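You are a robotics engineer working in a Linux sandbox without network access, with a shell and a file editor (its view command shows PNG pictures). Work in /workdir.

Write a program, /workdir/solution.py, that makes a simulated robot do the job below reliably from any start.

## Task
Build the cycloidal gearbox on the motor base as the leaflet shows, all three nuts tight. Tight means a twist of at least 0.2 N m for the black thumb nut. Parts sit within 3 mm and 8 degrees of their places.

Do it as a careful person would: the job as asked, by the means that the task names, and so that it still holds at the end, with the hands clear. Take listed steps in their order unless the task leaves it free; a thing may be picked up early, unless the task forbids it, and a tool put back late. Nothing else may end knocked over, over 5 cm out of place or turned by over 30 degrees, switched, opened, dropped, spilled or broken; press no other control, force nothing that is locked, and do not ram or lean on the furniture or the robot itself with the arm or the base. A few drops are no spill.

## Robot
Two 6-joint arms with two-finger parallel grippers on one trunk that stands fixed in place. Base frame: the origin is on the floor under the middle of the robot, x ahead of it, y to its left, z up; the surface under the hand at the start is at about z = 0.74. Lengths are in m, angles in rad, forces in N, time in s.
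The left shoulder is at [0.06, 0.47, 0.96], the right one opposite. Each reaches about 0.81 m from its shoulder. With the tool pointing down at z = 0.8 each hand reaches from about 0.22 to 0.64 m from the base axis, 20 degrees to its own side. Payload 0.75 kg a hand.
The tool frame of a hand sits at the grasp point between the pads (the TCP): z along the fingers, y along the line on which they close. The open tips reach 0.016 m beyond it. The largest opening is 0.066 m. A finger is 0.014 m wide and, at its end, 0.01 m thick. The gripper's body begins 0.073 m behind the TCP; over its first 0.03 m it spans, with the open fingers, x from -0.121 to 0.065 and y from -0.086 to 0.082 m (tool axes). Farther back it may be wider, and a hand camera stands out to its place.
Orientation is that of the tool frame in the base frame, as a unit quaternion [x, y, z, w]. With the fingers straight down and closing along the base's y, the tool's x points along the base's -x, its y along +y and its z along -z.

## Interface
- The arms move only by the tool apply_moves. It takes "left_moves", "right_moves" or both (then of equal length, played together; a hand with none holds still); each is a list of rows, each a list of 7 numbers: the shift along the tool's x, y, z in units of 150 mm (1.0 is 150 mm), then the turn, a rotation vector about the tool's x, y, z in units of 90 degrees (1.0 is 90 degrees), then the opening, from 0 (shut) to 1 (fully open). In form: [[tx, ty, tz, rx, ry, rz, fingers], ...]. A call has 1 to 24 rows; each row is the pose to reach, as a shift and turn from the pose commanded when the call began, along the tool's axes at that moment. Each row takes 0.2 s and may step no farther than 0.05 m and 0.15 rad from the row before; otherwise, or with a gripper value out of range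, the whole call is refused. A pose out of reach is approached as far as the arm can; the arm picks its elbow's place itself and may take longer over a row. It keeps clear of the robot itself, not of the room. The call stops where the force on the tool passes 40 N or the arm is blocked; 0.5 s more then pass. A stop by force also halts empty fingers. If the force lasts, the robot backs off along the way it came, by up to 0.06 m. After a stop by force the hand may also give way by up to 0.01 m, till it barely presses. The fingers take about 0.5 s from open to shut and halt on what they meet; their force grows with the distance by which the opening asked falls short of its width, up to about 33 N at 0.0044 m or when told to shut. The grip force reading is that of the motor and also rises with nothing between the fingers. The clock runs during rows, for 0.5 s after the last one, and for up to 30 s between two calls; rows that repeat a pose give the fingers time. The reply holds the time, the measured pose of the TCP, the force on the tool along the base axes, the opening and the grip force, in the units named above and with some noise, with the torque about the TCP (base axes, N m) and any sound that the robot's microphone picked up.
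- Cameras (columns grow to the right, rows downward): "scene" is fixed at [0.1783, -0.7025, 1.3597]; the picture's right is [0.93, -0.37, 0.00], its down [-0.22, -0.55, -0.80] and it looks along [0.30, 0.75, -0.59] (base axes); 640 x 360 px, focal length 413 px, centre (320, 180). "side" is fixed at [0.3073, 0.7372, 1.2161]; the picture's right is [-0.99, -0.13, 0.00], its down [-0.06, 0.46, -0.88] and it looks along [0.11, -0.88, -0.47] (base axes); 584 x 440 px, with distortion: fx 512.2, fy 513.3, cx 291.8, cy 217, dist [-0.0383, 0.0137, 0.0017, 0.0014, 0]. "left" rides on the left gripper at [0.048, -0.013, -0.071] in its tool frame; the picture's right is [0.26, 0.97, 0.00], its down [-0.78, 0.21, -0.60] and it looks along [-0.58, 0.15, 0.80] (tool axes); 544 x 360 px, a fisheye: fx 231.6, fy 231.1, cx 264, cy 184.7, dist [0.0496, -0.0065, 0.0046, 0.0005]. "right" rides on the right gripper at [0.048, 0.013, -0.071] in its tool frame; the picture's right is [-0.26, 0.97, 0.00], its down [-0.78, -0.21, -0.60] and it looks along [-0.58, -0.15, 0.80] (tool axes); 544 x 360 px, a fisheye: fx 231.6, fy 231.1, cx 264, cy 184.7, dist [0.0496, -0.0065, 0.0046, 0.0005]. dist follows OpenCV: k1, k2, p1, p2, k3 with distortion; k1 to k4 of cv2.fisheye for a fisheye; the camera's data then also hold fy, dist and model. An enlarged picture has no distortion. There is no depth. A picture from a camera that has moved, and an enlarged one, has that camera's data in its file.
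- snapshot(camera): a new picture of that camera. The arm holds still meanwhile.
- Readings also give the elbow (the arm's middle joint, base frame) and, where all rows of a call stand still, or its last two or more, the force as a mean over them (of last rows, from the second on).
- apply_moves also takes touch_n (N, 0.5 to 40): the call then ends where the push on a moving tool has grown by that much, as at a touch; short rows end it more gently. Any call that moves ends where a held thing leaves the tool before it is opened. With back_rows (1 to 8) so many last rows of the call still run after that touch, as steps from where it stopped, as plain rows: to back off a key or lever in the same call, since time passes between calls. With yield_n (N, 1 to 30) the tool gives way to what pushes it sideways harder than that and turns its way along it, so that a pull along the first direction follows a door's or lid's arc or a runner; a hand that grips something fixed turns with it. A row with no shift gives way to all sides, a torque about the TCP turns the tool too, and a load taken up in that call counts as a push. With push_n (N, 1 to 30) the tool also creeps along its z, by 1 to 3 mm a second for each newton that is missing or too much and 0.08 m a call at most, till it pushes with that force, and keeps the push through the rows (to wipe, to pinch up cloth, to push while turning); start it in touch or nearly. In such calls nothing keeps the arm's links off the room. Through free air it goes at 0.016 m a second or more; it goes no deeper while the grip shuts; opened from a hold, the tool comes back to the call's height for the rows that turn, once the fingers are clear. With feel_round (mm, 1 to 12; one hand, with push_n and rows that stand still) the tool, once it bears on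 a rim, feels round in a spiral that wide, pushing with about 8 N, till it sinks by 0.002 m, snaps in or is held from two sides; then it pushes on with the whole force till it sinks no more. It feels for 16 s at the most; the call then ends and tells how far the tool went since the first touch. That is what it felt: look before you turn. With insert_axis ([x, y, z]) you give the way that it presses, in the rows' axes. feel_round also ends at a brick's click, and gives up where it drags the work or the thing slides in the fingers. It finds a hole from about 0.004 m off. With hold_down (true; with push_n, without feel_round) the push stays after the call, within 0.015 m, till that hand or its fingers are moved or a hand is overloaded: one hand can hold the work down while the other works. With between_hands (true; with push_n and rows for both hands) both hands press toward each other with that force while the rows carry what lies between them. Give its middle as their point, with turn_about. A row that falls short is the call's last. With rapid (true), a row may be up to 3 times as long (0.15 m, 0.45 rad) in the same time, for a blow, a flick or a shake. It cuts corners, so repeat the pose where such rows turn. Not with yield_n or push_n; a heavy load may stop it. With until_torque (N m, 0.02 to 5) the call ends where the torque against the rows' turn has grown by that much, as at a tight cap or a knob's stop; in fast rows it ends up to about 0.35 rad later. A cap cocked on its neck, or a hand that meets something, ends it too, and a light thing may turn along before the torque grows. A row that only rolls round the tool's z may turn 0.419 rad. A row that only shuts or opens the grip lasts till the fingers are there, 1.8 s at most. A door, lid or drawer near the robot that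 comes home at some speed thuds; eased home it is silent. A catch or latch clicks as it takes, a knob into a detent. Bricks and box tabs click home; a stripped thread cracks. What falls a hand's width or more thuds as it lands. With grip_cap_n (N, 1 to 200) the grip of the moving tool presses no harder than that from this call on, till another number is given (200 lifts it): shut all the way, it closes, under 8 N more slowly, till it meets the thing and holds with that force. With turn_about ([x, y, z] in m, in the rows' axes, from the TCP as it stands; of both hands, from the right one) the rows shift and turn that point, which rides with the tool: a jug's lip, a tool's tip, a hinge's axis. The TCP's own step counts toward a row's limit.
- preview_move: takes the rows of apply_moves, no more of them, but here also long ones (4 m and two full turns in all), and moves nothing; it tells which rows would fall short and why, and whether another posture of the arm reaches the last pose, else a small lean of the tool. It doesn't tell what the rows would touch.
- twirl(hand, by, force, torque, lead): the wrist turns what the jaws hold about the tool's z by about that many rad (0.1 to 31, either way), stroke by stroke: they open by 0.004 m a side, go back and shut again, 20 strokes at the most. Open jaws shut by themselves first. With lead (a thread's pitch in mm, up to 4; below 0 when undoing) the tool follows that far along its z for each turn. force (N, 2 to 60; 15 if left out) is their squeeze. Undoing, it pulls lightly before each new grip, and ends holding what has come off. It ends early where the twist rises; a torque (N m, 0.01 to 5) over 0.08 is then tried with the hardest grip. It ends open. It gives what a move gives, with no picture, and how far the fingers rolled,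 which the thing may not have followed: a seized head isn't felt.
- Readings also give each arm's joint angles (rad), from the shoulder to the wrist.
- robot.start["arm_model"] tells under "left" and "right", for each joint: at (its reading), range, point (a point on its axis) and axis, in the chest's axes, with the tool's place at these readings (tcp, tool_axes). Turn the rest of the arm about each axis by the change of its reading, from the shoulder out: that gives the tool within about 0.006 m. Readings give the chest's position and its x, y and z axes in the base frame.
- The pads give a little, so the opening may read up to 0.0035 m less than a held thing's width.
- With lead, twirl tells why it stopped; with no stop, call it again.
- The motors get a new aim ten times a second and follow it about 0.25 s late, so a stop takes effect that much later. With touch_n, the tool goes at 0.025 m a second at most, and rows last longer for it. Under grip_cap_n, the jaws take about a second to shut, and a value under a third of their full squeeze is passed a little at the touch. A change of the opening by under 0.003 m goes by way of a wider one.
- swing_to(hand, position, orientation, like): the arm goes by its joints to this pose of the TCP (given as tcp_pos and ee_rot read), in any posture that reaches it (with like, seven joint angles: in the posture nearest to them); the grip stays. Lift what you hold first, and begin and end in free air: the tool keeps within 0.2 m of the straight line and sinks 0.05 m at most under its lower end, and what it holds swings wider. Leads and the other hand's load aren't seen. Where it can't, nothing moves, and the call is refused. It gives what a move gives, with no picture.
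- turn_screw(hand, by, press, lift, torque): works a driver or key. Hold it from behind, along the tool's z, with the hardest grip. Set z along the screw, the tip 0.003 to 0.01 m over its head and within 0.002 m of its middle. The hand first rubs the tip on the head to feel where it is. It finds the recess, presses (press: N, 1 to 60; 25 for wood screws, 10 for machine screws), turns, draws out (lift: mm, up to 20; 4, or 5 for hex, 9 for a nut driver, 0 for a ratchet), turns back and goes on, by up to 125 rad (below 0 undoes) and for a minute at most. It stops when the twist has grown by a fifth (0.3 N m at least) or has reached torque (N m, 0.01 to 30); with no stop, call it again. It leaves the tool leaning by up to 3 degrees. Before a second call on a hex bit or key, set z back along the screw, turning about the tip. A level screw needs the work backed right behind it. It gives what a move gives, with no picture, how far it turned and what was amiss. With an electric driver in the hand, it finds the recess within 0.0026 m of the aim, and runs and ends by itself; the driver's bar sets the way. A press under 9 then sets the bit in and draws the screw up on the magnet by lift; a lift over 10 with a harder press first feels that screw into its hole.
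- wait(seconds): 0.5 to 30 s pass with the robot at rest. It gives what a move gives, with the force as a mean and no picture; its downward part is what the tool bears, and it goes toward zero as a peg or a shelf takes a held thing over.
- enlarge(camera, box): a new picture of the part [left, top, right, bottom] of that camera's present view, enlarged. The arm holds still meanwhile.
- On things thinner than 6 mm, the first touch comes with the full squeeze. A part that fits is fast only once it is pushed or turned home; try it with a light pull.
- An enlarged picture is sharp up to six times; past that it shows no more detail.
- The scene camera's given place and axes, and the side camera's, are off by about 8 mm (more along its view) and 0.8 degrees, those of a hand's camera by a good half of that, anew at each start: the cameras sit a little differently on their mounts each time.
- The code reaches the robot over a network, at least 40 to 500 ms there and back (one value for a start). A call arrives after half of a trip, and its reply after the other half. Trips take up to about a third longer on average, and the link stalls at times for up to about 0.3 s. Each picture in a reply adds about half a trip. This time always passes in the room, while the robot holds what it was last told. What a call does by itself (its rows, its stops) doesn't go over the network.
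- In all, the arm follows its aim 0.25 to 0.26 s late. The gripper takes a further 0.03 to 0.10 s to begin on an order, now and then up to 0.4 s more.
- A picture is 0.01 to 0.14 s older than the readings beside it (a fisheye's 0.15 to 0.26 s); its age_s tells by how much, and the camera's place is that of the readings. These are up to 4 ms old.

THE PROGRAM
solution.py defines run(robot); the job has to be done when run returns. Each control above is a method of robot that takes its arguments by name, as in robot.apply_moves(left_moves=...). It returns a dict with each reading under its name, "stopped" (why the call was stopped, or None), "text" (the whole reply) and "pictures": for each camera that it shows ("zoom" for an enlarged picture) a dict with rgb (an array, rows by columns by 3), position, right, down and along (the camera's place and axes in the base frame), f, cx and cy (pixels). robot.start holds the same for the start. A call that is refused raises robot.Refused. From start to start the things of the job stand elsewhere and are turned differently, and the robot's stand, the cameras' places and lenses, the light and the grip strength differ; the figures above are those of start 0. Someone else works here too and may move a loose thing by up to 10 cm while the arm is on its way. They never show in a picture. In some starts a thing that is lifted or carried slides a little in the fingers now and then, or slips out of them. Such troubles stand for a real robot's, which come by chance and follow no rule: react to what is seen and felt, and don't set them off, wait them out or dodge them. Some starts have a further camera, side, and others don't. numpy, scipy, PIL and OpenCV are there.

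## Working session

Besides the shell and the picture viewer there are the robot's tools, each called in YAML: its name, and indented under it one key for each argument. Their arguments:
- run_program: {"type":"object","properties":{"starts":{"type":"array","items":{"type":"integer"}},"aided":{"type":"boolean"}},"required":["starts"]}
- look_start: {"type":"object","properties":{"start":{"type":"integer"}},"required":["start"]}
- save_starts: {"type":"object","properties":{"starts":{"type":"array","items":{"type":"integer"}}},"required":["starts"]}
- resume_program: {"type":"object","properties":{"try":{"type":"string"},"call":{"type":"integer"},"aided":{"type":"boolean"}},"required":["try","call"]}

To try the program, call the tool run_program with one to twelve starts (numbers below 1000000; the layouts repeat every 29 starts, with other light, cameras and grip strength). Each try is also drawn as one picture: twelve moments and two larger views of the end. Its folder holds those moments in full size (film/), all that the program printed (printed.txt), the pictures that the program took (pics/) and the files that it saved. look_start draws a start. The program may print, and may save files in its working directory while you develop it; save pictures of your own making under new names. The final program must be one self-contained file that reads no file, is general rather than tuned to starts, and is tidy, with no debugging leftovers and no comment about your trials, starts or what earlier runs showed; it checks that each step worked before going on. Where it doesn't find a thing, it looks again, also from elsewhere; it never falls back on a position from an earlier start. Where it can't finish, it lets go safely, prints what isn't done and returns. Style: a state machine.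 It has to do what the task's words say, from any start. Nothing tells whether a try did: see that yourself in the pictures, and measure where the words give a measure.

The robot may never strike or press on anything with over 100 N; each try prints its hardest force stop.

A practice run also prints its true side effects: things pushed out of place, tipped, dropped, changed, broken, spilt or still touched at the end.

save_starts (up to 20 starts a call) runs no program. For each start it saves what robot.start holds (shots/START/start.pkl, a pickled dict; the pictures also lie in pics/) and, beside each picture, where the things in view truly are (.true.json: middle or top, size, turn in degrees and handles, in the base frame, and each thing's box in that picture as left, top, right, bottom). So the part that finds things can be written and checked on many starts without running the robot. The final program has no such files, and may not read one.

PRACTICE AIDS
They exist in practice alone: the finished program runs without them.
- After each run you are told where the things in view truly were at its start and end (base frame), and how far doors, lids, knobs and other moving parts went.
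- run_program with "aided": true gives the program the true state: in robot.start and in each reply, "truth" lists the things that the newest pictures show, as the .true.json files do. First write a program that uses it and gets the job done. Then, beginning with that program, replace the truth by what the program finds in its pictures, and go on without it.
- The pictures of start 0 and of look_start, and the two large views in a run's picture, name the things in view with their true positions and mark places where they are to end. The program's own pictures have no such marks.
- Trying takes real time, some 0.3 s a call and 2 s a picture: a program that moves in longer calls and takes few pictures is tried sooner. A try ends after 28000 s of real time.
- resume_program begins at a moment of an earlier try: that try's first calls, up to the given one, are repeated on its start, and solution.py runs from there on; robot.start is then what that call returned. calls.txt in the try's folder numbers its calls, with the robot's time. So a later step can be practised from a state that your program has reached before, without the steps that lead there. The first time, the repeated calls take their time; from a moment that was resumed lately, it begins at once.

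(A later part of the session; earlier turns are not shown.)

run_program:
  starts: [2,4,5,6,7,8,9,10]

```text
start 2: the program ran to its end; ended at 121 s after 61 calls; force stops 0; side effects: none; picture: runs/031_start2/film.png
truly, at the start (base frame, m): brass cam middle [0.29, -0.073, 0.751], turned 2.0 degrees; steel roller middle [0.563, 0.045, 0.758], turned -54.0 degrees; steel roller middle [0.445, 0.192, 0.758], turned 160.0 degrees; steel roller middle [0.354, -0.099, 0.758], turned -62.0 degrees; steel roller middle [0.442, -0.214, 0.758], turned -56.0 degrees; steel roller middle [0.518, 0.142, 0.758], turned -152.0 degrees; steel roller middle [0.404, 0.184, 0.758], turned -136.0 degrees; steel roller middle [0.455, 0.123, 0.758], turned 133.0 degrees; green lobed disc middle [0.442, 0.277, 0.751], turned -116.0 degrees; purple output flange middle [0.638, 0.107, 0.768], turned -82.0 degrees; clear cover middle [0.574, -0.16, 0.75], turned 18.0 degrees; black thumb nut middle [0.396, -0.162, 0.748], turned 53.0 degrees; black thumb nut middle [0.624, -0.054, 0.748], turned 171.0 degrees; black thumb nut middle [0.293, 0.032, 0.748], turned -11.0 degrees; roller holder middle [0.34, 0.22, 0.749], turned -90.0 degrees; motor base middle [0.455, 0.03, 0.795], turned -90.0 degrees
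truly, at the end (base frame, m): brass cam middle [0.29, -0.073, 0.751], turned 2.0 degrees; steel roller middle [0.563, 0.045, 0.758], turned -54.0 degrees; steel roller middle [0.445, 0.192, 0.758], turned 160.0 degrees; steel roller middle [0.354, -0.099, 0.758], turned -62.0 degrees; steel roller middle [0.442, -0.214, 0.758], turned -56.0 degrees; steel roller middle [0.518, 0.142, 0.758], turned -152.0 degrees; steel roller middle [0.404, 0.184, 0.758], turned -136.0 degrees; steel roller middle [0.455, 0.123, 0.758], turned 133.0 degrees; green lobed disc middle [0.442, 0.277, 0.751], turned -116.0 degrees; purple output flange middle [0.638, 0.107, 0.768], turned -82.0 degrees; clear cover middle [0.574, -0.16, 0.75], turned 18.0 degrees; black thumb nut middle [0.396, -0.162, 0.748], turned 53.0 degrees; black thumb nut middle [0.624, -0.054, 0.748], turned 171.0 degrees; black thumb nut middle [0.293, 0.032, 0.748], turned -11.0 degrees; orange fingertip middle [0.435, 0.42, 0.753], turned -90.0 degrees; gripper finger middle [0.545, 0.419, 0.781], turned -90.0 degrees
f0.91/138 ; b0.85/880 ; f0.91/104 ; b0.83/767 2; b0.80/856 2; b0.79/862 2; b0.81/810 1; b0.81/798 1; f0.90/142 ; b0.85/874 9; f0.91/108 ; b0.78/754 9; b0.79/853 2; b0.78/862 3; b0.80/849 1; b0.81/783 1; [0.4547 0.0291 0.804 ] -0.2383355131789907 [(6, 2), (6, 2)]
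calls 61 real 210 s

start 4: the program ran to its end; ended at 124 s after 62 calls; force stops 0; side effects: none; picture: runs/031_start4/film.png
truly, at the start (base frame, m): brass cam middle [0.573, 0.141, 0.751], turned 81.0 degrees; steel roller middle [0.385, 0.365, 0.758], turned -28.0 degrees; steel roller middle [0.613, 0.195, 0.758], turned 159.0 degrees; steel roller middle [0.289, -0.068, 0.758], turned -149.0 degrees; steel roller middle [0.571, -0.014, 0.758], turned 80.0 degrees; steel roller middle [0.275, -0.004, 0.758], turned 80.0 degrees; steel roller middle [0.321, -0.004, 0.758], turned 91.0 degrees; steel roller middle [0.354, 0.374, 0.758], turned 104.0 degrees; green lobed disc middle [0.434, 0.183, 0.751], turned 71.0 degrees; purple output flange middle [0.526, 0.261, 0.768], turned -142.0 degrees; clear cover middle [0.56, -0.186, 0.75], turned 176.0 degrees; black thumb nut middle [0.484, -0.078, 0.748], turned -164.0 degrees; black thumb nut middle [0.323, 0.105, 0.748], turned -167.0 degrees; black thumb nut middle [0.434, -0.239, 0.748], turned 97.0 degrees; motor base middle [0.455, 0.03, 0.795], turned -90.0 degrees; roller holder middle [0.34, 0.22, 0.749], turned -90.0 degrees
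truly, at the end (base frame, m): brass cam middle [0.573, 0.141, 0.751], turned 81.0 degrees; steel roller middle [0.385, 0.365, 0.758], turned -28.0 degrees; steel roller middle [0.613, 0.195, 0.758], turned 159.0 degrees; steel roller middle [0.289, -0.068, 0.758], turned -149.0 degrees; steel roller middle [0.571, -0.014, 0.758], turned 80.0 degrees; steel roller middle [0.275, -0.004, 0.758], turned 80.0 degrees; steel roller middle [0.321, -0.004, 0.758], turned 91.0 degrees; steel roller middle [0.354, 0.374, 0.758], turned 104.0 degrees; green lobed disc middle [0.434, 0.183, 0.751], turned 71.0 degrees; purple output flange middle [0.526, 0.261, 0.768], turned -142.0 degrees; clear cover middle [0.56, -0.186, 0.75], turned 176.0 degrees; black thumb nut middle [0.484, -0.078, 0.748], turned -164.0 degrees; black thumb nut middle [0.323, 0.105, 0.748], turned -167.0 degrees; black thumb nut middle [0.434, -0.239, 0.748], turned 97.0 degrees; orange fingertip middle [0.435, 0.42, 0.753], turned -90.0 degrees; gripper finger middle [0.545, 0.419, 0.781], turned -90.0 degrees
f0.91/124 ; b0.83/896 ; f0.91/112 ; b0.81/757 3; b0.80/856 1; b0.77/875 3; b0.80/828 1; b0.78/807 1; f0.91/128 ; b0.86/873 12; f0.91/118 ; b0.80/807 8; b0.80/862 1; b0.79/868 3; b0.79/858 1; b0.82/814 1; [0.4541 0.0292 0.804 ] -0.16996768119390485 [(6, 2), (6, 2)]
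calls 62 real 202 s

start 5: the program ran to its end; ended at 120 s after 61 calls; force stops 0; side effects: none; picture: runs/031_start5/film.png
truly, at the start (base frame, m): brass cam middle [0.372, 0.228, 0.751], turned -116.0 degrees; steel roller middle [0.509, 0.148, 0.758], turned -20.0 degrees; steel roller middle [0.446, 0.073, 0.758], turned -12.0 degrees; steel roller middle [0.321, -0.185, 0.758], turned 49.0 degrees; steel roller middle [0.279, 0.043, 0.758], turned -33.0 degrees; steel roller middle [0.321, -0.146, 0.758], turned -101.0 degrees; steel roller middle [0.267, -0.067, 0.758], turned 82.0 degrees; steel roller middle [0.598, 0.134, 0.758], turned 114.0 degrees; green lobed disc middle [0.443, 0.187, 0.751], turned 30.0 degrees; purple output flange middle [0.576, -0.059, 0.768], turned 2.0 degrees; clear cover middle [0.501, -0.294, 0.75], turned 139.0 degrees; black thumb nut middle [0.38, -0.357, 0.748], turned -122.0 degrees; black thumb nut middle [0.306, -0.004, 0.748], turned 167.0 degrees; black thumb nut middle [0.342, -0.099, 0.748], turned 129.0 degrees; motor base middle [0.455, -0.07, 0.795], turned -90.0 degrees; roller holder middle [0.34, 0.12, 0.749], turned -90.0 degrees
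truly, at the end (base frame, m): brass cam middle [0.372, 0.228, 0.751], turned -116.0 degrees; steel roller middle [0.509, 0.148, 0.758], turned -20.0 degrees; steel roller middle [0.446, 0.073, 0.758], turned -12.0 degrees; steel roller middle [0.321, -0.185, 0.758], turned 49.0 degrees; steel roller middle [0.279, 0.043, 0.758], turned -33.0 degrees; steel roller middle [0.321, -0.146, 0.758], turned -101.0 degrees; steel roller middle [0.267, -0.067, 0.758], turned 82.0 degrees; steel roller middle [0.598, 0.134, 0.758], turned 114.0 degrees; green lobed disc middle [0.443, 0.187, 0.751], turned 30.0 degrees; purple output flange middle [0.576, -0.059, 0.768], turned 2.0 degrees; clear cover middle [0.501, -0.294, 0.75], turned 139.0 degrees; black thumb nut middle [0.38, -0.357, 0.748], turned -122.0 degrees; black thumb nut middle [0.306, -0.004, 0.748], turned 167.0 degrees; black thumb nut middle [0.342, -0.099, 0.748], turned 129.0 degrees; orange fingertip middle [0.435, 0.32, 0.753], turned -90.0 degrees; gripper finger middle [0.545, 0.319, 0.781], turned -90.0 degrees
f0.91/119 ; b0.85/893 ; f0.91/114 ; b0.80/765 5; b0.78/860 2; b0.76/884 3; b0.79/858 1; b0.79/808 1; f0.91/112 ; b0.86/845 39; f0.91/117 ; b0.85/631 25; b0.82/846 5; b0.81/857 3; b0.81/758 2; b0.84/807 1; [ 0.453  -0.0714  0.804 ] -0.11013623119516527 [(6, 2), (6, 2)]
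calls 61 real 204 s

start 6: the program ran to its end; ended at 120 s after 61 calls; force stops 0; side effects: none; picture: runs/031_start6/film.png
truly, at the start (base frame, m): brass cam middle [0.577, 0.021, 0.751], turned 33.0 degrees; steel roller middle [0.266, 0.201, 0.758], turned 103.0 degrees; steel roller middle [0.277, 0.163, 0.758], turned -77.0 degrees; steel roller middle [0.554, 0.147, 0.758], turned 64.0 degrees; steel roller middle [0.429, 0.192, 0.758], turned -131.0 degrees; steel roller middle [0.262, -0.062, 0.758], turned 36.0 degrees; steel roller middle [0.427, 0.149, 0.758], turned -58.0 degrees; steel roller middle [0.615, 0.119, 0.758], turned -130.0 degrees; green lobed disc middle [0.422, 0.356, 0.751], turned -17.0 degrees; purple output flange middle [0.498, 0.273, 0.768], turned 25.0 degrees; clear cover middle [0.46, -0.141, 0.75], turned -145.0 degrees; black thumb nut middle [0.321, -0.049, 0.748], turned -29.0 degrees; black thumb nut middle [0.303, -0.266, 0.748], turned 50.0 degrees; black thumb nut middle [0.333, 0.09, 0.748], turned 154.0 degrees; gripper finger middle [0.545, 0.419, 0.781], turned -90.0 degrees; orange fingertip middle [0.435, 0.42, 0.753], turned -90.0 degrees
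truly, at the end (base frame, m): brass cam middle [0.577, 0.021, 0.751], turned 33.0 degrees; steel roller middle [0.266, 0.201, 0.758], turned 103.0 degrees; steel roller middle [0.277, 0.163, 0.758], turned -77.0 degrees; steel roller middle [0.554, 0.147, 0.758], turned 64.0 degrees; steel roller middle [0.429, 0.192, 0.758], turned -131.0 degrees; steel roller middle [0.262, -0.062, 0.758], turned 36.0 degrees; steel roller middle [0.427, 0.149, 0.758], turned -58.0 degrees; steel roller middle [0.615, 0.119, 0.758], turned -130.0 degrees; green lobed disc middle [0.422, 0.356, 0.751], turned -17.0 degrees; purple output flange middle [0.498, 0.273, 0.768], turned 25.0 degrees; clear cover middle [0.46, -0.141, 0.75], turned -145.0 degrees; black thumb nut middle [0.321, -0.049, 0.748], turned -29.0 degrees; black thumb nut middle [0.303, -0.266, 0.748], turned 50.0 degrees; black thumb nut middle [0.333, 0.09, 0.748], turned 154.0 degrees; orange fingertip middle [0.435, 0.42, 0.753], turned -90.0 degrees; gripper finger middle [0.545, 0.419, 0.781], turned -90.0 degrees
f0.91/135 ; b0.83/872 ; f0.91/111 ; b0.79/728 4; b0.75/862 1; b0.76/860 2; b0.79/800 2; b0.78/800 1; f0.91/137 ; b0.84/879 42; f0.91/113 ; b0.82/614 31; b0.80/849 4; b0.81/862 3; b0.78/858 1; b0.82/791 1; [0.4566 0.035  0.804 ] 0.5410989334881123 [(6, 2), (6, 2)]
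calls 61 real 194 s

start 7: the program ran to its end; ended at 114 s after 61 calls; force stops 0; side effects: none; picture: runs/031_start7/film.png
truly, at the start (base frame, m): brass cam middle [0.273, -0.041, 0.751], turned 74.0 degrees; steel roller middle [0.558, 0.132, 0.758], turned -111.0 degrees; steel roller middle [0.296, 0.05, 0.758], turned 127.0 degrees; steel roller middle [0.514, 0.127, 0.758], turned -10.0 degrees; steel roller middle [0.629, 0.221, 0.758], turned -180.0 degrees; steel roller middle [0.406, 0.163, 0.758], turned 76.0 degrees; steel roller middle [0.574, 0.195, 0.758], turned -26.0 degrees; steel roller middle [0.493, -0.077, 0.758], turned -22.0 degrees; green lobed disc middle [0.444, 0.24, 0.751], turned 9.0 degrees; purple output flange middle [0.537, 0.282, 0.768], turned 161.0 degrees; clear cover middle [0.579, -0.226, 0.75], turned 122.0 degrees; black thumb nut middle [0.559, -0.064, 0.748], turned 111.0 degrees; black thumb nut middle [0.351, -0.097, 0.748], turned -86.0 degrees; black thumb nut middle [0.285, -0.276, 0.748], turned 50.0 degrees; motor base middle [0.455, 0.03, 0.795], turned -90.0 degrees; roller holder middle [0.34, 0.22, 0.749], turned -90.0 degrees
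truly, at the end (base frame, m): brass cam middle [0.273, -0.041, 0.751], turned 74.0 degrees; steel roller middle [0.558, 0.132, 0.758], turned -111.0 degrees; steel roller middle [0.296, 0.05, 0.758], turned 127.0 degrees; steel roller middle [0.514, 0.127, 0.758], turned -10.0 degrees; steel roller middle [0.629, 0.221, 0.758], turned -180.0 degrees; steel roller middle [0.406, 0.163, 0.758], turned 76.0 degrees; steel roller middle [0.574, 0.195, 0.758], turned -26.0 degrees; steel roller middle [0.493, -0.077, 0.758], turned -22.0 degrees; green lobed disc middle [0.444, 0.24, 0.751], turned 9.0 degrees; purple output flange middle [0.537, 0.282, 0.768], turned 161.0 degrees; clear cover middle [0.579, -0.226, 0.75], turned 122.0 degrees; black thumb nut middle [0.559, -0.064, 0.748], turned 111.0 degrees; black thumb nut middle [0.351, -0.097, 0.748], turned -86.0 degrees; black thumb nut middle [0.285, -0.276, 0.748], turned 50.0 degrees; orange fingertip middle [0.435, 0.42, 0.753], turned -90.0 degrees; gripper finger middle [0.545, 0.419, 0.781], turned -90.0 degrees
f0.91/127 ; b0.84/883 ; f0.90/111 ; b0.82/728 8; b0.80/861 2; b0.77/872 1; b0.79/805 1; b0.82/804 1; f0.91/124 ; b0.87/869 10; f0.91/110 ; b0.81/821 10; b0.82/858 2; b0.80/877 3; b0.83/855 1; b0.83/799 0; [0.4567 0.0314 0.804 ] 0.026547717978702947 [(6, 2), (6, 2)]
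calls 61 real 199 s

start 8: the program ran to its end; ended at 135 s after 61 calls; force stops 0; side effects: none; picture: runs/031_start8/film.png
truly, at the start (base frame, m): brass cam middle [0.59, 0.167, 0.751], turned 132.0 degrees; steel roller middle [0.642, -0.014, 0.758], turned 78.0 degrees; steel roller middle [0.445, 0.063, 0.758], turned 132.0 degrees; steel roller middle [0.408, 0.048, 0.758], turned -155.0 degrees; steel roller middle [0.298, -0.003, 0.758], turned -144.0 degrees; steel roller middle [0.591, 0.063, 0.758], turned -15.0 degrees; steel roller middle [0.521, 0.114, 0.758], turned 46.0 degrees; steel roller middle [0.527, -0.207, 0.758], turned 111.0 degrees; green lobed disc middle [0.316, -0.166, 0.751], turned -10.0 degrees; purple output flange middle [0.571, -0.03, 0.768], turned -158.0 degrees; clear cover middle [0.593, -0.329, 0.75], turned -88.0 degrees; black thumb nut middle [0.364, -0.324, 0.748], turned 15.0 degrees; black thumb nut middle [0.473, -0.28, 0.748], turned -68.0 degrees; black thumb nut middle [0.449, -0.222, 0.748], turned 85.0 degrees; roller holder middle [0.34, 0.12, 0.749], turned -90.0 degrees; motor base middle [0.455, -0.07, 0.795], turned -90.0 degrees
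truly, at the end (base frame, m): brass cam middle [0.59, 0.167, 0.751], turned 132.0 degrees; steel roller middle [0.642, -0.014, 0.758], turned 78.0 degrees; steel roller middle [0.445, 0.063, 0.758], turned 132.0 degrees; steel roller middle [0.408, 0.048, 0.758], turned -155.0 degrees; steel roller middle [0.298, -0.003, 0.758], turned -144.0 degrees; steel roller middle [0.591, 0.063, 0.758], turned -15.0 degrees; steel roller middle [0.521, 0.114, 0.758], turned 46.0 degrees; steel roller middle [0.527, -0.207, 0.758], turned 111.0 degrees; green lobed disc middle [0.316, -0.166, 0.751], turned -10.0 degrees; purple output flange middle [0.571, -0.03, 0.768], turned -158.0 degrees; clear cover middle [0.593, -0.329, 0.75], turned -88.0 degrees; black thumb nut middle [0.364, -0.324, 0.748], turned 15.0 degrees; black thumb nut middle [0.473, -0.28, 0.748], turned -68.0 degrees; black thumb nut middle [0.449, -0.222, 0.748], turned 85.0 degrees; orange fingertip middle [0.435, 0.32, 0.753], turned -90.0 degrees; roller holder middle [0.34, 0.12, 0.749], turned -90.0 degrees
f0.91/138 ; b0.87/870 ; f0.91/111 ; b0.83/731 4; b0.81/852 3; b0.83/872 2; b0.81/853 1; b0.81/801 1; f0.91/118 ; b0.84/857 27; f0.91/109 ; b0.80/826 4; b0.79/843 6; b0.79/855 5; b0.80/719 3; b0.82/799 1; [ 0.4582 -0.0771  0.804 ] -0.6704059343982726 [(6, 2), (6, 2)]
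calls 61 real 207 s

start 9: the program ran to its end; ended at 117 s after 61 calls; force stops 0; side effects: none; picture: runs/031_start9/film.png
truly, at the start (base frame, m): brass cam middle [0.567, -0.035, 0.751], turned -1.0 degrees; steel roller middle [0.305, 0.257, 0.758], turned 59.0 degrees; steel roller middle [0.473, 0.19, 0.758], turned 135.0 degrees; steel roller middle [0.35, 0.242, 0.758], turned -86.0 degrees; steel roller middle [0.357, 0.003, 0.758], turned -174.0 degrees; steel roller middle [0.516, 0.054, 0.758], turned 121.0 degrees; steel roller middle [0.433, 0.09, 0.758], turned -147.0 degrees; steel roller middle [0.345, -0.097, 0.758], turned 149.0 degrees; green lobed disc middle [0.614, 0.166, 0.751], turned -76.0 degrees; purple output flange middle [0.605, -0.131, 0.768], turned 169.0 degrees; clear cover middle [0.606, -0.294, 0.75], turned 12.0 degrees; black thumb nut middle [0.454, 0.048, 0.748], turned 51.0 degrees; black thumb nut middle [0.307, -0.35, 0.748], turned 169.0 degrees; black thumb nut middle [0.467, -0.238, 0.748], turned 53.0 degrees; roller holder middle [0.34, 0.12, 0.749], turned -90.0 degrees; motor base middle [0.455, -0.07, 0.795], turned -90.0 degrees
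truly, at the end (base frame, m): brass cam middle [0.567, -0.035, 0.751], turned -1.0 degrees; steel roller middle [0.305, 0.257, 0.758], turned 59.0 degrees; steel roller middle [0.473, 0.19, 0.758], turned 135.0 degrees; steel roller middle [0.35, 0.242, 0.758], turned -86.0 degrees; steel roller middle [0.357, 0.003, 0.758], turned -174.0 degrees; steel roller middle [0.516, 0.054, 0.758], turned 121.0 degrees; steel roller middle [0.433, 0.09, 0.758], turned -147.0 degrees; steel roller middle [0.345, -0.097, 0.758], turned 149.0 degrees; green lobed disc middle [0.614, 0.166, 0.751], turned -76.0 degrees; purple output flange middle [0.605, -0.131, 0.768], turned 169.0 degrees; clear cover middle [0.606, -0.294, 0.75], turned 12.0 degrees; black thumb nut middle [0.454, 0.048, 0.748], turned 51.0 degrees; black thumb nut middle [0.307, -0.35, 0.748], turned 169.0 degrees; black thumb nut middle [0.467, -0.238, 0.748], turned 53.0 degrees; orange fingertip middle [0.435, 0.32, 0.753], turned -90.0 degrees; gripper finger middle [0.545, 0.319, 0.781], turned -90.0 degrees
f0.90/134 ; b0.84/888 ; f0.91/109 ; b0.82/722 5; b0.79/853 2; b0.80/876 3; b0.79/858 0; b0.76/798 1; f0.91/125 ; b0.86/865 3; f0.91/112 ; b0.83/700 11; b0.81/849 4; b0.80/852 2; b0.82/715 1; b0.83/801 1; [ 0.452  -0.0724  0.804 ] -0.1845501647600058 [(6, 2), (6, 2)]
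calls 61 real 197 s

start 10: the program ran to its end; ended at 118 s after 61 calls; force stops 0; side effects: none; picture: runs/031_start10/film.png
truly, at the start (base frame, m): brass cam middle [0.291, -0.022, 0.751], turned 106.0 degrees; steel roller middle [0.461, 0.348, 0.758], turned 146.0 degrees; steel roller middle [0.471, 0.298, 0.758], turned 31.0 degrees; steel roller middle [0.51, 0.144, 0.758], turned 139.0 degrees; steel roller middle [0.411, 0.233, 0.758], turned -41.0 degrees; steel roller middle [0.303, 0.295, 0.758], turned -134.0 degrees; steel roller middle [0.635, 0.117, 0.758], turned -44.0 degrees; steel roller middle [0.678, 0.203, 0.758], turned -128.0 degrees; green lobed disc middle [0.606, -0.068, 0.751], turned -9.0 degrees; purple output flange middle [0.374, -0.105, 0.768], turned -68.0 degrees; clear cover middle [0.536, -0.214, 0.75], turned 153.0 degrees; black thumb nut middle [0.311, -0.137, 0.748], turned 97.0 degrees; black thumb nut middle [0.397, -0.258, 0.748], turned 36.0 degrees; black thumb nut middle [0.299, -0.09, 0.748], turned 106.0 degrees; roller holder middle [0.315, 0.215, 0.749], turned -94.0 degrees; motor base middle [0.455, 0.03, 0.795], turned -90.0 degrees
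truly, at the end (base frame, m): brass cam middle [0.291, -0.022, 0.751], turned 106.0 degrees; steel roller middle [0.461, 0.348, 0.758], turned 146.0 degrees; steel roller middle [0.471, 0.298, 0.758], turned 31.0 degrees; steel roller middle [0.51, 0.144, 0.758], turned 139.0 degrees; steel roller middle [0.411, 0.233, 0.758], turned -41.0 degrees; steel roller middle [0.303, 0.295, 0.758], turned -134.0 degrees; steel roller middle [0.635, 0.117, 0.758], turned -44.0 degrees; steel roller middle [0.678, 0.203, 0.758], turned -128.0 degrees; green lobed disc middle [0.606, -0.068, 0.751], turned -9.0 degrees; purple output flange middle [0.374, -0.105, 0.768], turned -68.0 degrees; clear cover middle [0.536, -0.214, 0.75], turned 153.0 degrees; black thumb nut middle [0.311, -0.137, 0.748], turned 97.0 degrees; black thumb nut middle [0.397, -0.258, 0.748], turned 36.0 degrees; black thumb nut middle [0.299, -0.09, 0.748], turned 106.0 degrees; orange fingertip middle [0.435, 0.42, 0.753], turned -90.0 degrees; gripper finger middle [0.545, 0.419, 0.781], turned -90.0 degrees
f0.91/124 ; b0.83/871 ; f0.91/112 ; b0.79/748 3; b0.77/859 2; b0.76/884 2; b0.78/799 1; b0.78/806 1; f0.91/128 ; b0.86/881 24; f0.91/113 ; b0.83/712 14; b0.80/847 5; b0.80/866 1; b0.82/858 1; b0.82/807 1; [0.4589 0.0347 0.804 ] 0.42950760172365604 [(6, 2), (6, 2)]
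calls 61 real 201 s
```

```bash
cd /workdir; ls; wc -l src/*; cat src/a_core.py src/b_vision.py
```

```text
D5.pkl
P9.pkl
__pycache__
b1.py
build.sh
cal0.pkl
cal8.pkl
dev.py
devlog.py
fit0.py
fr.pkl
fr.py
g1.py
g2.py
g3.py
g4.py
g5.py
g6.py
g7.py
h1.py
h2.py
h3.py
h4.py
h5.py
h6.py
h7.py
h8.py
h9.py
k1.py
k2.py
k3.py
kin.py
lay.py
mont.py
old
pics
ps5.pkl
runs
shots
solution.py
src
start0
t2.py
t3.py
vis0.py
x1.py
x2.py
x3.py
x3a.py
xlib2.py
y1.py
  147 src/a_core.py
  258 src/b_vision.py
  179 src/c_shapes.py
  270 src/d_arm.py
   39 src/e_find.py
   77 src/f_plan.py
   72 src/g_job.py
 1042 total
import itertools

import cv2
import numpy as np
from scipy.optimize import least_squares
from scipy.spatial import ConvexHull
from scipy.spatial.transform import Rotation

MM = 0.001
UP = np.array([0.0, 0.0, 1.0])
TABLE = 0.74


# ---------------------------------------------------------------- rigid motions

def turn(vector):
    return cv2.Rodrigues(np.asarray(vector, float))[0]


def turn_of(matrix):
    return Rotation.from_matrix(matrix).as_rotvec()


def rot_y(angle):
    c, s = np.cos(angle), np.sin(angle)
    return np.array([[c, 0, s], [0, 1, 0], [-s, 0, c]])


def rot_z(angle):
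    c, s = np.cos(angle), np.sin(angle)
    return np.array([[c, -s, 0], [s, c, 0], [0, 0, 1]])


def polar(radius, angle):
    return np.stack([radius * np.cos(angle), radius * np.sin(angle)], -1)


def wrap(angle, period=2 * np.pi):
    return (angle + period / 2) % period - period / 2


def length(vectors):
    return np.linalg.norm(vectors, axis=-1)


class Pose:
    """A place p and axes R. a @ b chains two poses, a(points) maps points."""

    def __init__(self, p=(0, 0, 0), R=np.eye(3)):
        self.p, self.R = np.array(p, float), R

    def __matmul__(self, other):
        return Pose(self(other.p), self.R @ other.R)

    def __call__(self, points):
        return np.asarray(points) @ self.R.T + self.p

    def inverse(self):
        return Pose(-self.p @ self.R, self.R.T)

    def shifted(self, shift):
        return Pose(self.p + shift, self.R)

    def nudged(self, step):
        """Shifted by step[:3] and turned about its own origin by step[3:], in the outer axes."""
        return Pose(self.p + step[:3], turn(step[3:]) @ self.R)

    def minus(self, other):
        return np.r_[self.p - other.p, turn_of(self.R @ other.R.T)]

    @property
    def yaw(self):
        return np.arctan2(self.R[1, 0] - self.R[0, 1], self.R[0, 0] + self.R[1, 1])

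    @property
    def lean(self):
        return np.arccos(np.clip(self.R[2, 2], -1, 1))


# ---------------------------------------------------------------- kinematics

SIDES = {"left": 1, "right": -1}
UPPER_ARM, FOREARM, HAND = np.array([0.05955, 0, 0.3]), 0.3, 0.1998
ELBOW_BEND = np.arctan2(UPPER_ARM[0], UPPER_ARM[2])
POINTING_DOWN = np.diag([-1.0, 1.0, -1.0])


def chain(shoulder, q):
    """Tool pose, a point on each joint's axis, and the axes."""
    waist = rot_z(q[0])
    upper = waist @ rot_y(q[1])
    fore = upper @ rot_y(q[2])
    rolled = fore @ rot_z(q[3])
    hand = rolled @ rot_y(q[4]) @ rot_z(q[5])
    elbow = shoulder + upper @ UPPER_ARM
    wrist = elbow + fore[:, 2] * FOREARM
    points = np.array([shoulder, shoulder, elbow, wrist, wrist, wrist])
    axes = np.array([UP, upper[:, 1], upper[:, 1], fore[:, 2], rolled[:, 1], hand[:, 2]])
    return Pose(wrist + hand[:, 2] * HAND, hand), points, axes


def jacobian(shoulder, q):
    tool, points, axes = chain(shoulder, q)
    return np.vstack([np.cross(axes, tool.p - points).T, axes.T])


def solve_joints(shoulder, tool):
    """The elbow-up joint angles for a tool pose, or None where it is out of reach."""
    wrist = tool.p - tool.R[:, 2] * HAND - shoulder
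    upper = length(UPPER_ARM)
    cosine = (wrist @ wrist - upper ** 2 - FOREARM ** 2) / (2 * upper * FOREARM)
    if abs(cosine) > 1:
        return None
    bend = np.arccos(cosine)
    waist = np.arctan2(wrist[1], wrist[0])
    lift = (np.arctan2(length(wrist[:2]), wrist[2]) - ELBOW_BEND
            - np.arctan2(FOREARM * np.sin(bend), upper + FOREARM * cosine))
    elbow = bend + ELBOW_BEND
    m = (rot_z(waist) @ rot_y(lift + elbow)).T @ tool.R
    return np.array([waist, lift, elbow, np.arctan2(m[1, 2], m[0, 2]),
                     np.arccos(np.clip(m[2, 2], -1, 1)), np.arctan2(m[2, 1], -m[2, 0])])


def gravity_torques(q):
    """Rough torque of the links' weight at each joint."""
    tool, points, axes = chain(np.zeros(3), q)
    links = ((8, points[2] / 2, 2), (9, (points[2] + points[3]) / 2, 3), (9, points[3] + 0.09 * tool.R[:, 2], 6))
    torques = np.zeros(6)
    for weight, centre, joints in links:
        arm = centre - points[:joints]
        torques[:joints] += weight * (arm[:, 0] * axes[:joints, 1] - arm[:, 1] * axes[:joints, 0])
    return torques


def leaning(heading, tilt, spin=0.0):
    """Tool axes with the fingers tilted from straight down toward a heading."""
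    return rot_z(heading) @ rot_y(-tilt) @ POINTING_DOWN @ rot_z(spin)


def camera_mount(side):
    along = np.array([-0.5772, 0.1532 * side, 0.8021])
    along /= length(along)
    right = np.array([0.2558 * side, 0.9667, 0.0])
    right -= along * (along @ right)
    right /= length(right)
    return Pose([0.0481, -0.01275 * side, -0.0709], np.array([right, np.cross(along, right), along]).T)


# ---------------------------------------------------------------- pictures

def picture_pose(picture):
    u, _, v = np.linalg.svd(np.array([picture["right"], picture["down"], picture["along"]], float).T)
    return Pose(picture["position"], u @ v)


class View:
    """A picture with its lens and the pose that it was taken from."""

    def __init__(self, picture, pose):
        self.pose = pose
        self.rgb = np.ascontiguousarray(picture["rgb"])
        self.size = np.array(self.rgb.shape[1::-1])
        self.focal = np.array([picture["f"], picture.get("fy") or picture["f"]])
        self.centre = np.array([picture["cx"], picture["cy"]]) - 0.5
        self.fisheye = picture.get("model") == "fisheye"
        self.dist = picture.get("dist")
        self.covered = np.zeros(self.rgb.shape[:2], np.uint8)
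        self.blurs = {}

    def tones(self, blur=0.8):
        """The logarithm of the colours, in which an edge is as strong in shade as in light."""
        if blur not in self.blurs:
            self.blurs[blur] = cv2.GaussianBlur(np.log(self.rgb.astype(np.float32) + 12), (0, 0), blur)
        return self.blurs[blur]

    def project(self, points):
        c = (np.asarray(points) - self.pose.p) @ self.pose.R
        if self.fisheye:
            off = np.maximum(np.hypot(c[..., 0], c[..., 1]), 1e-9)
            angle = np.arctan2(off, c[..., 2])
            bent = angle * np.polyval(np.r_[self.dist[::-1], 1], angle * angle)
            return self.centre + self.focal * c[..., :2] * (bent / off)[..., None]
        return self.centre + self.focal * c[..., :2] / np.maximum(c[..., 2:], 1e-4)

    def scale(self, point):
        """Pixels to the metre at a point."""
        return self.focal[0] / length(point - self.pose.p)

    def sample(self, image, pixels):
        flat = np.clip(pixels, -9, 9999).astype(np.float32).reshape(-1, 2)
        padded = np.resize(flat, (-(-len(flat) // 512), 512, 2))
        values = cv2.remap(image, padded, None, cv2.INTER_LINEAR, borderMode=cv2.BORDER_REPLICATE)
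        return values.reshape(-1, *image.shape[2:])[:len(flat)].reshape(pixels.shape[:-1] + image.shape[2:])

    def shows(self, pixels):
        inside = ((pixels > 3) & (pixels < self.size - 4)).all(-1)
        if self.fisheye:
            inside &= length(pixels - self.centre) < 1.13 * self.focal[0]
        return inside & (self.sample(self.covered, pixels) == 0)

    def cover(self, points, margin=3):
        """Marks the outline of these points as hiding what lies behind it."""
        ahead = (points - self.pose.p) @ self.pose.R[:, 2] > 0.005
        if ahead.sum() > 2:
            hull = cv2.convexHull(np.clip(self.project(points[ahead]), -9999, 9999).astype(np.int32))
            cv2.fillConvexPoly(self.covered, hull, 255)
            cv2.polylines(self.covered, [hull], True, 255, 2 * margin)


# ---------------------------------------------------------------- shapes made of edges

def hidden(points, eye, solids):
    """Which points an upright cylinder (x, y, radius, foot, top) hides from the eye."""
    if not len(solids):
        return np.zeros(len(points), bool)
    solids = np.asarray(solids)[:, None]
    ray = eye - points
    rise = np.where(abs(ray[:, 2]) < 1e-9, 1e-9, ray[:, 2])
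    a, b = (np.clip((solids[..., k] - points[:, 2]) / rise, 0, 1) for k in (3, 4))
    low, high = np.minimum(a, b), np.maximum(a, b)
    gap = solids[..., :2] - points[:, :2]
    nearest = np.clip((gap * ray[:, :2]).sum(-1) / ((ray[:, :2] ** 2).sum(-1) + 1e-12), low, high)
    return ((high > low + 1e-6) & (length(gap - nearest[..., None] * ray[:, :2]) < solids[..., 2])).any(0)


def placed(cylinders, pose):
    """Upright cylinders, moved to a pose."""
    return [np.r_[pose([x, y, 0])[:2], radius, pose.p[2] + foot, pose.p[2] + top] for x, y, radius, foot, top in cylinders]


class Shape:
    """The creases and round walls of a thing. It is described in mm and kept in m."""

    def __init__(self, spacing=1.2):
        self.spacing = spacing
        self.creases = np.zeros((0, 4, 3))
        self.walls = []
        self.solids = []

    def add(self, points, tangents, face, other_face):
        rows = np.stack(np.broadcast_arrays(points * MM, tangents, face, other_face), 1)
        self.creases = np.concatenate([self.creases, rows])
        return self

    def turned(self, profile, at=(0, 0), arc=(0, 2 * np.pi)):
        """A lathe profile of (radius, height), up the outside and inward. Its ends are no edges."""
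        profile = np.array(profile, float)
        steps = np.diff(profile, axis=0)
        normals = steps[:, ::-1] * [1, -1] / length(steps)[:, None]
        for k, (radius, z) in enumerate(profile[1:-1]):
            count = max(10, int((arc[1] - arc[0]) * radius / self.spacing))
            out = np.c_[polar(1, arc[0] + (np.arange(count) + 0.5) * (arc[1] - arc[0]) / count), np.zeros(count)]
            self.add(out * radius + [*at, z], np.cross(UP, out), *(out * n[0] + UP * n[1] for n in normals[k:k + 2]))
        for (r0, z0), (r1, z1) in zip(profile, profile[1:]):
            if r0 == r1 and z1 > z0:
                self.walls.append(np.array([*at, r0, z0, z1]) * MM)
                self.solid(at, r0, z0, z1)
        return self

    def solid(self, at, radius, foot, top):
        self.solids.append(np.array([*at, radius - 0.3, foot + 0.2, top - 0.2]) * MM)
        return self

    def line(self, a, b, face, other_face):
        a, b = np.array(a, float), np.array(b, float)
        count = max(1, int(length(b - a) / self.spacing))
        share = (np.arange(count)[:, None] + 0.5) / count
        return self.add(a + share * (b - a), (b - a) / length(b - a), face, other_face)

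    def prism(self, outline, foot, top, upright_edges=False):
        """An anticlockwise outline, drawn up from foot to top."""
        ahead = np.roll(outline, -1, 0)
        faces = np.cross(np.c_[ahead - outline, np.zeros(len(outline))], UP)
        faces /= length(faces)[:, None]
        for k, (a, b) in enumerate(zip(outline, ahead)):
            self.line([*a, foot], [*b, foot], faces[k], -UP).line([*a, top], [*b, top], faces[k], UP)
            if upright_edges:
                self.line([*a, foot + 1], [*a, top - 1], faces[k], faces[k - 1])
        return self

    def include(self, other, pose):
        """Takes in another shape that stands upright at a pose."""
        creases = other.creases @ pose.R.T
        creases[:, 0] += pose.p
        self.creases = np.concatenate([self.creases, creases])
        self.walls += placed(other.walls, pose)
        self.solids += placed(other.solids, pose)
        return self

    def edges(self, eye):
        """Points on the edges seen from the eye, their tangents, and a number for each."""
        points, tangents = self.creases[:, 0], self.creases[:, 1]
        ray = eye - points
        seen = (self.creases[:, 2:] * ray[:, None]).sum(-1).max(1) > 0.08 * length(ray)
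        for x, y, radius, foot, top in self.walls:
            toward = eye[:2] - [x, y]
            count = max(1, int((top - foot) / MM / self.spacing))
            heights = foot + (np.arange(count) + 0.5) / count * (top - foot)
            for sign in (1, -1):
                angle = np.arctan2(toward[1], toward[0]) + sign * np.arccos(min(radius / length(toward), 1))
                points = np.r_[points, np.c_[np.tile([x, y] + polar(radius, angle), (count, 1)), heights]]
                tangents = np.r_[tangents, np.tile(UP, (count, 1))]
                seen = np.r_[seen, np.full(count, length(toward) > 1.5 * radius)]
        numbers = np.nonzero(seen)[0]
        numbers = numbers[~hidden(points[numbers], eye, self.solids)]
        return points[numbers], tangents[numbers], numbers


# ---------------------------------------------------------------- fitting shapes to pictures

def outline_in(view, shape, pose, solids=()):
    """Where the shape's visible edges fall in a view: points, pixels, normals and numbers."""
    points, tangents, numbers = shape.edges(pose.inverse()(view.pose.p))
    points = pose(points)
    pixels = view.project(points)
    along = view.project(points + 1e-4 * tangents @ pose.R.T) - pixels
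    normals = along[:, ::-1] * [-1, 1] / np.maximum(length(along), 1e-9)[:, None]
    keep = ~hidden(points, view.pose.p, solids)
    if len(points):
        keep &= view.shows(pixels)
    return points[keep], pixels[keep], normals[keep], numbers[keep]


def edges_across(view, pixels, normals, reach, count=5):
    """The strongest edges along each normal: their distances in pixels and their weights."""
    steps = np.arange(-reach - 1, reach + 1.01, 0.5)
    lanes = np.array([-1.5, 0, 1.5])[:, None, None, None] * (normals[:, ::-1] * [-1, 1])[:, None]
    profile = view.sample(view.tones(), pixels[:, None] + steps[:, None] * normals[:, None] + lanes).mean(0)
    slope = np.sqrt(((profile[:, 2:] - profile[:, :-2]) ** 2).mean(-1))
    before, here, after = slope[:, :-2], slope[:, 1:-1], slope[:, 2:]
    places = steps[2:-2] + 0.25 * np.clip((before - after) / np.minimum(before - 2 * here + after, -1e-9), -1, 1)
    peaks = here * ((here >= before) & (here > after))
    best = np.argsort(-peaks, 1)[:, :count]
    peaks = np.take_along_axis(peaks, best, 1)
    weights = peaks ** 3 / (peaks ** 3 + 0.015 ** 3) * np.sqrt(np.minimum(peaks / 0.08, 1))
    return np.take_along_axis(places, best, 1), weights


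class Fit:
    """A shape's pose refined on the edges in some views, from a guess with known spreads.

    score is the share of the visible edges that were found, information what they tell of the pose."""

    def __init__(self, shape, views, guess, spread, widths=(1.5, 0.8, 0.4, 0.2), solids=()):
        self.pose, self.score, self.count, self.information = guess, 0.0, 0, np.zeros((6, 6))
        prior = np.diag(1 / np.square(spread)) if np.ndim(spread) == 1 else spread
        for width in widths:
            rows = [row for view in views for row in self.measure(view, shape, width * MM, solids)]
            if not rows:
                return
            slopes, places, weights, sigmas = (np.concatenate(column) for column in zip(*rows))
            drift, step = self.pose.minus(guess), np.zeros(6)
            for _ in range(12):
                belief = weights * np.exp(-0.5 * ((places - (slopes @ step)[:, None]) / sigmas[:, None]) ** 2)
                belief /= belief.sum(1, keepdims=True) + 0.1
                scaled = slopes / (2 * sigmas[:, None]) ** 2
                self.information = (scaled * belief.sum(1)[:, None]).T @ slopes
                step = np.linalg.solve(self.information + prior, scaled.T @ (belief * places).sum(1) - prior @ drift)
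            self.pose = self.pose.nudged(step)
            self.score, self.count = belief.sum(1).mean(), len(belief)

    def measure(self, view, shape, width, solids):
        points, pixels, normals, _ = outline_in(view, shape, self.pose, solids)
        if len(points) >= 4:
            sigma = max(0.6, width * view.scale(self.pose.p))
            places, weights = edges_across(view, pixels, normals, int(3 * sigma) + 2)
            shifts = np.stack([((view.project(points + 1e-5 * axis) - pixels) * normals).sum(1) / 1e-5
                               for axis in np.eye(3)], 1)
            yield np.c_[shifts, np.cross(points - self.pose.p, shifts)], places, weights, np.full(len(points), sigma)


def edge_votes(view, shape, pose, shifts, width, solids=(), most=150):
    """For each shift of the pose: the sum of edge strength under the shape's edges, and their count."""
    points, _, normals, _ = outline_in(view, shape, pose, solids)
    if len(points) < 4:
        return np.zeros(len(shifts)), np.zeros(len(shifts))
    pick = np.unique(np.linspace(0, len(points) - 1, most).astype(int))
    blur = round(float(np.clip(width * view.scale(pose.p), 0.8, 6)) * 2) / 2
    pixels = view.project(points[pick] + shifts[:, None])
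    across = normals[pick] * blur
    tones = view.tones(blur)
    rise = view.sample(tones, pixels + across) - view.sample(tones, pixels - across)
    run = view.sample(tones, pixels + across[:, ::-1] * [-1, 1]) - view.sample(tones, pixels - across[:, ::-1] * [-1, 1])
    rise, run = (rise ** 2).mean(-1), (run ** 2).mean(-1)
    shown = view.shows(pixels)
    return ((rise - run) / (rise + run + 0.04 ** 2) * shown).sum(1), shown.sum(1)


def grid(reach, step):
    """Level shifts that fill a disc."""
    line = np.arange(-int(reach / step), int(reach / step) + 1) * step
    shifts = np.stack(np.meshgrid(line, line, [0.0]), -1).reshape(-1, 3)
    return shifts[length(shifts) <= reach + 1e-9]


def scan(shape, views, poses, shifts, width, solids=()):
    """The best of the poses under each of the shifts, and its score."""
    best = (-1.0, poses[0])
    for pose in poses:
        votes, counts = np.sum([edge_votes(view, shape, pose, shifts, width, solids) for view in views], 0)
        scores = votes / (np.maximum(counts, 0.7 * counts.max()) + 5)
        if scores.max() > best[0]:
            best = (scores.max(), pose.shifted(shifts[scores.argmax()]))
    return best[1], best[0]
```

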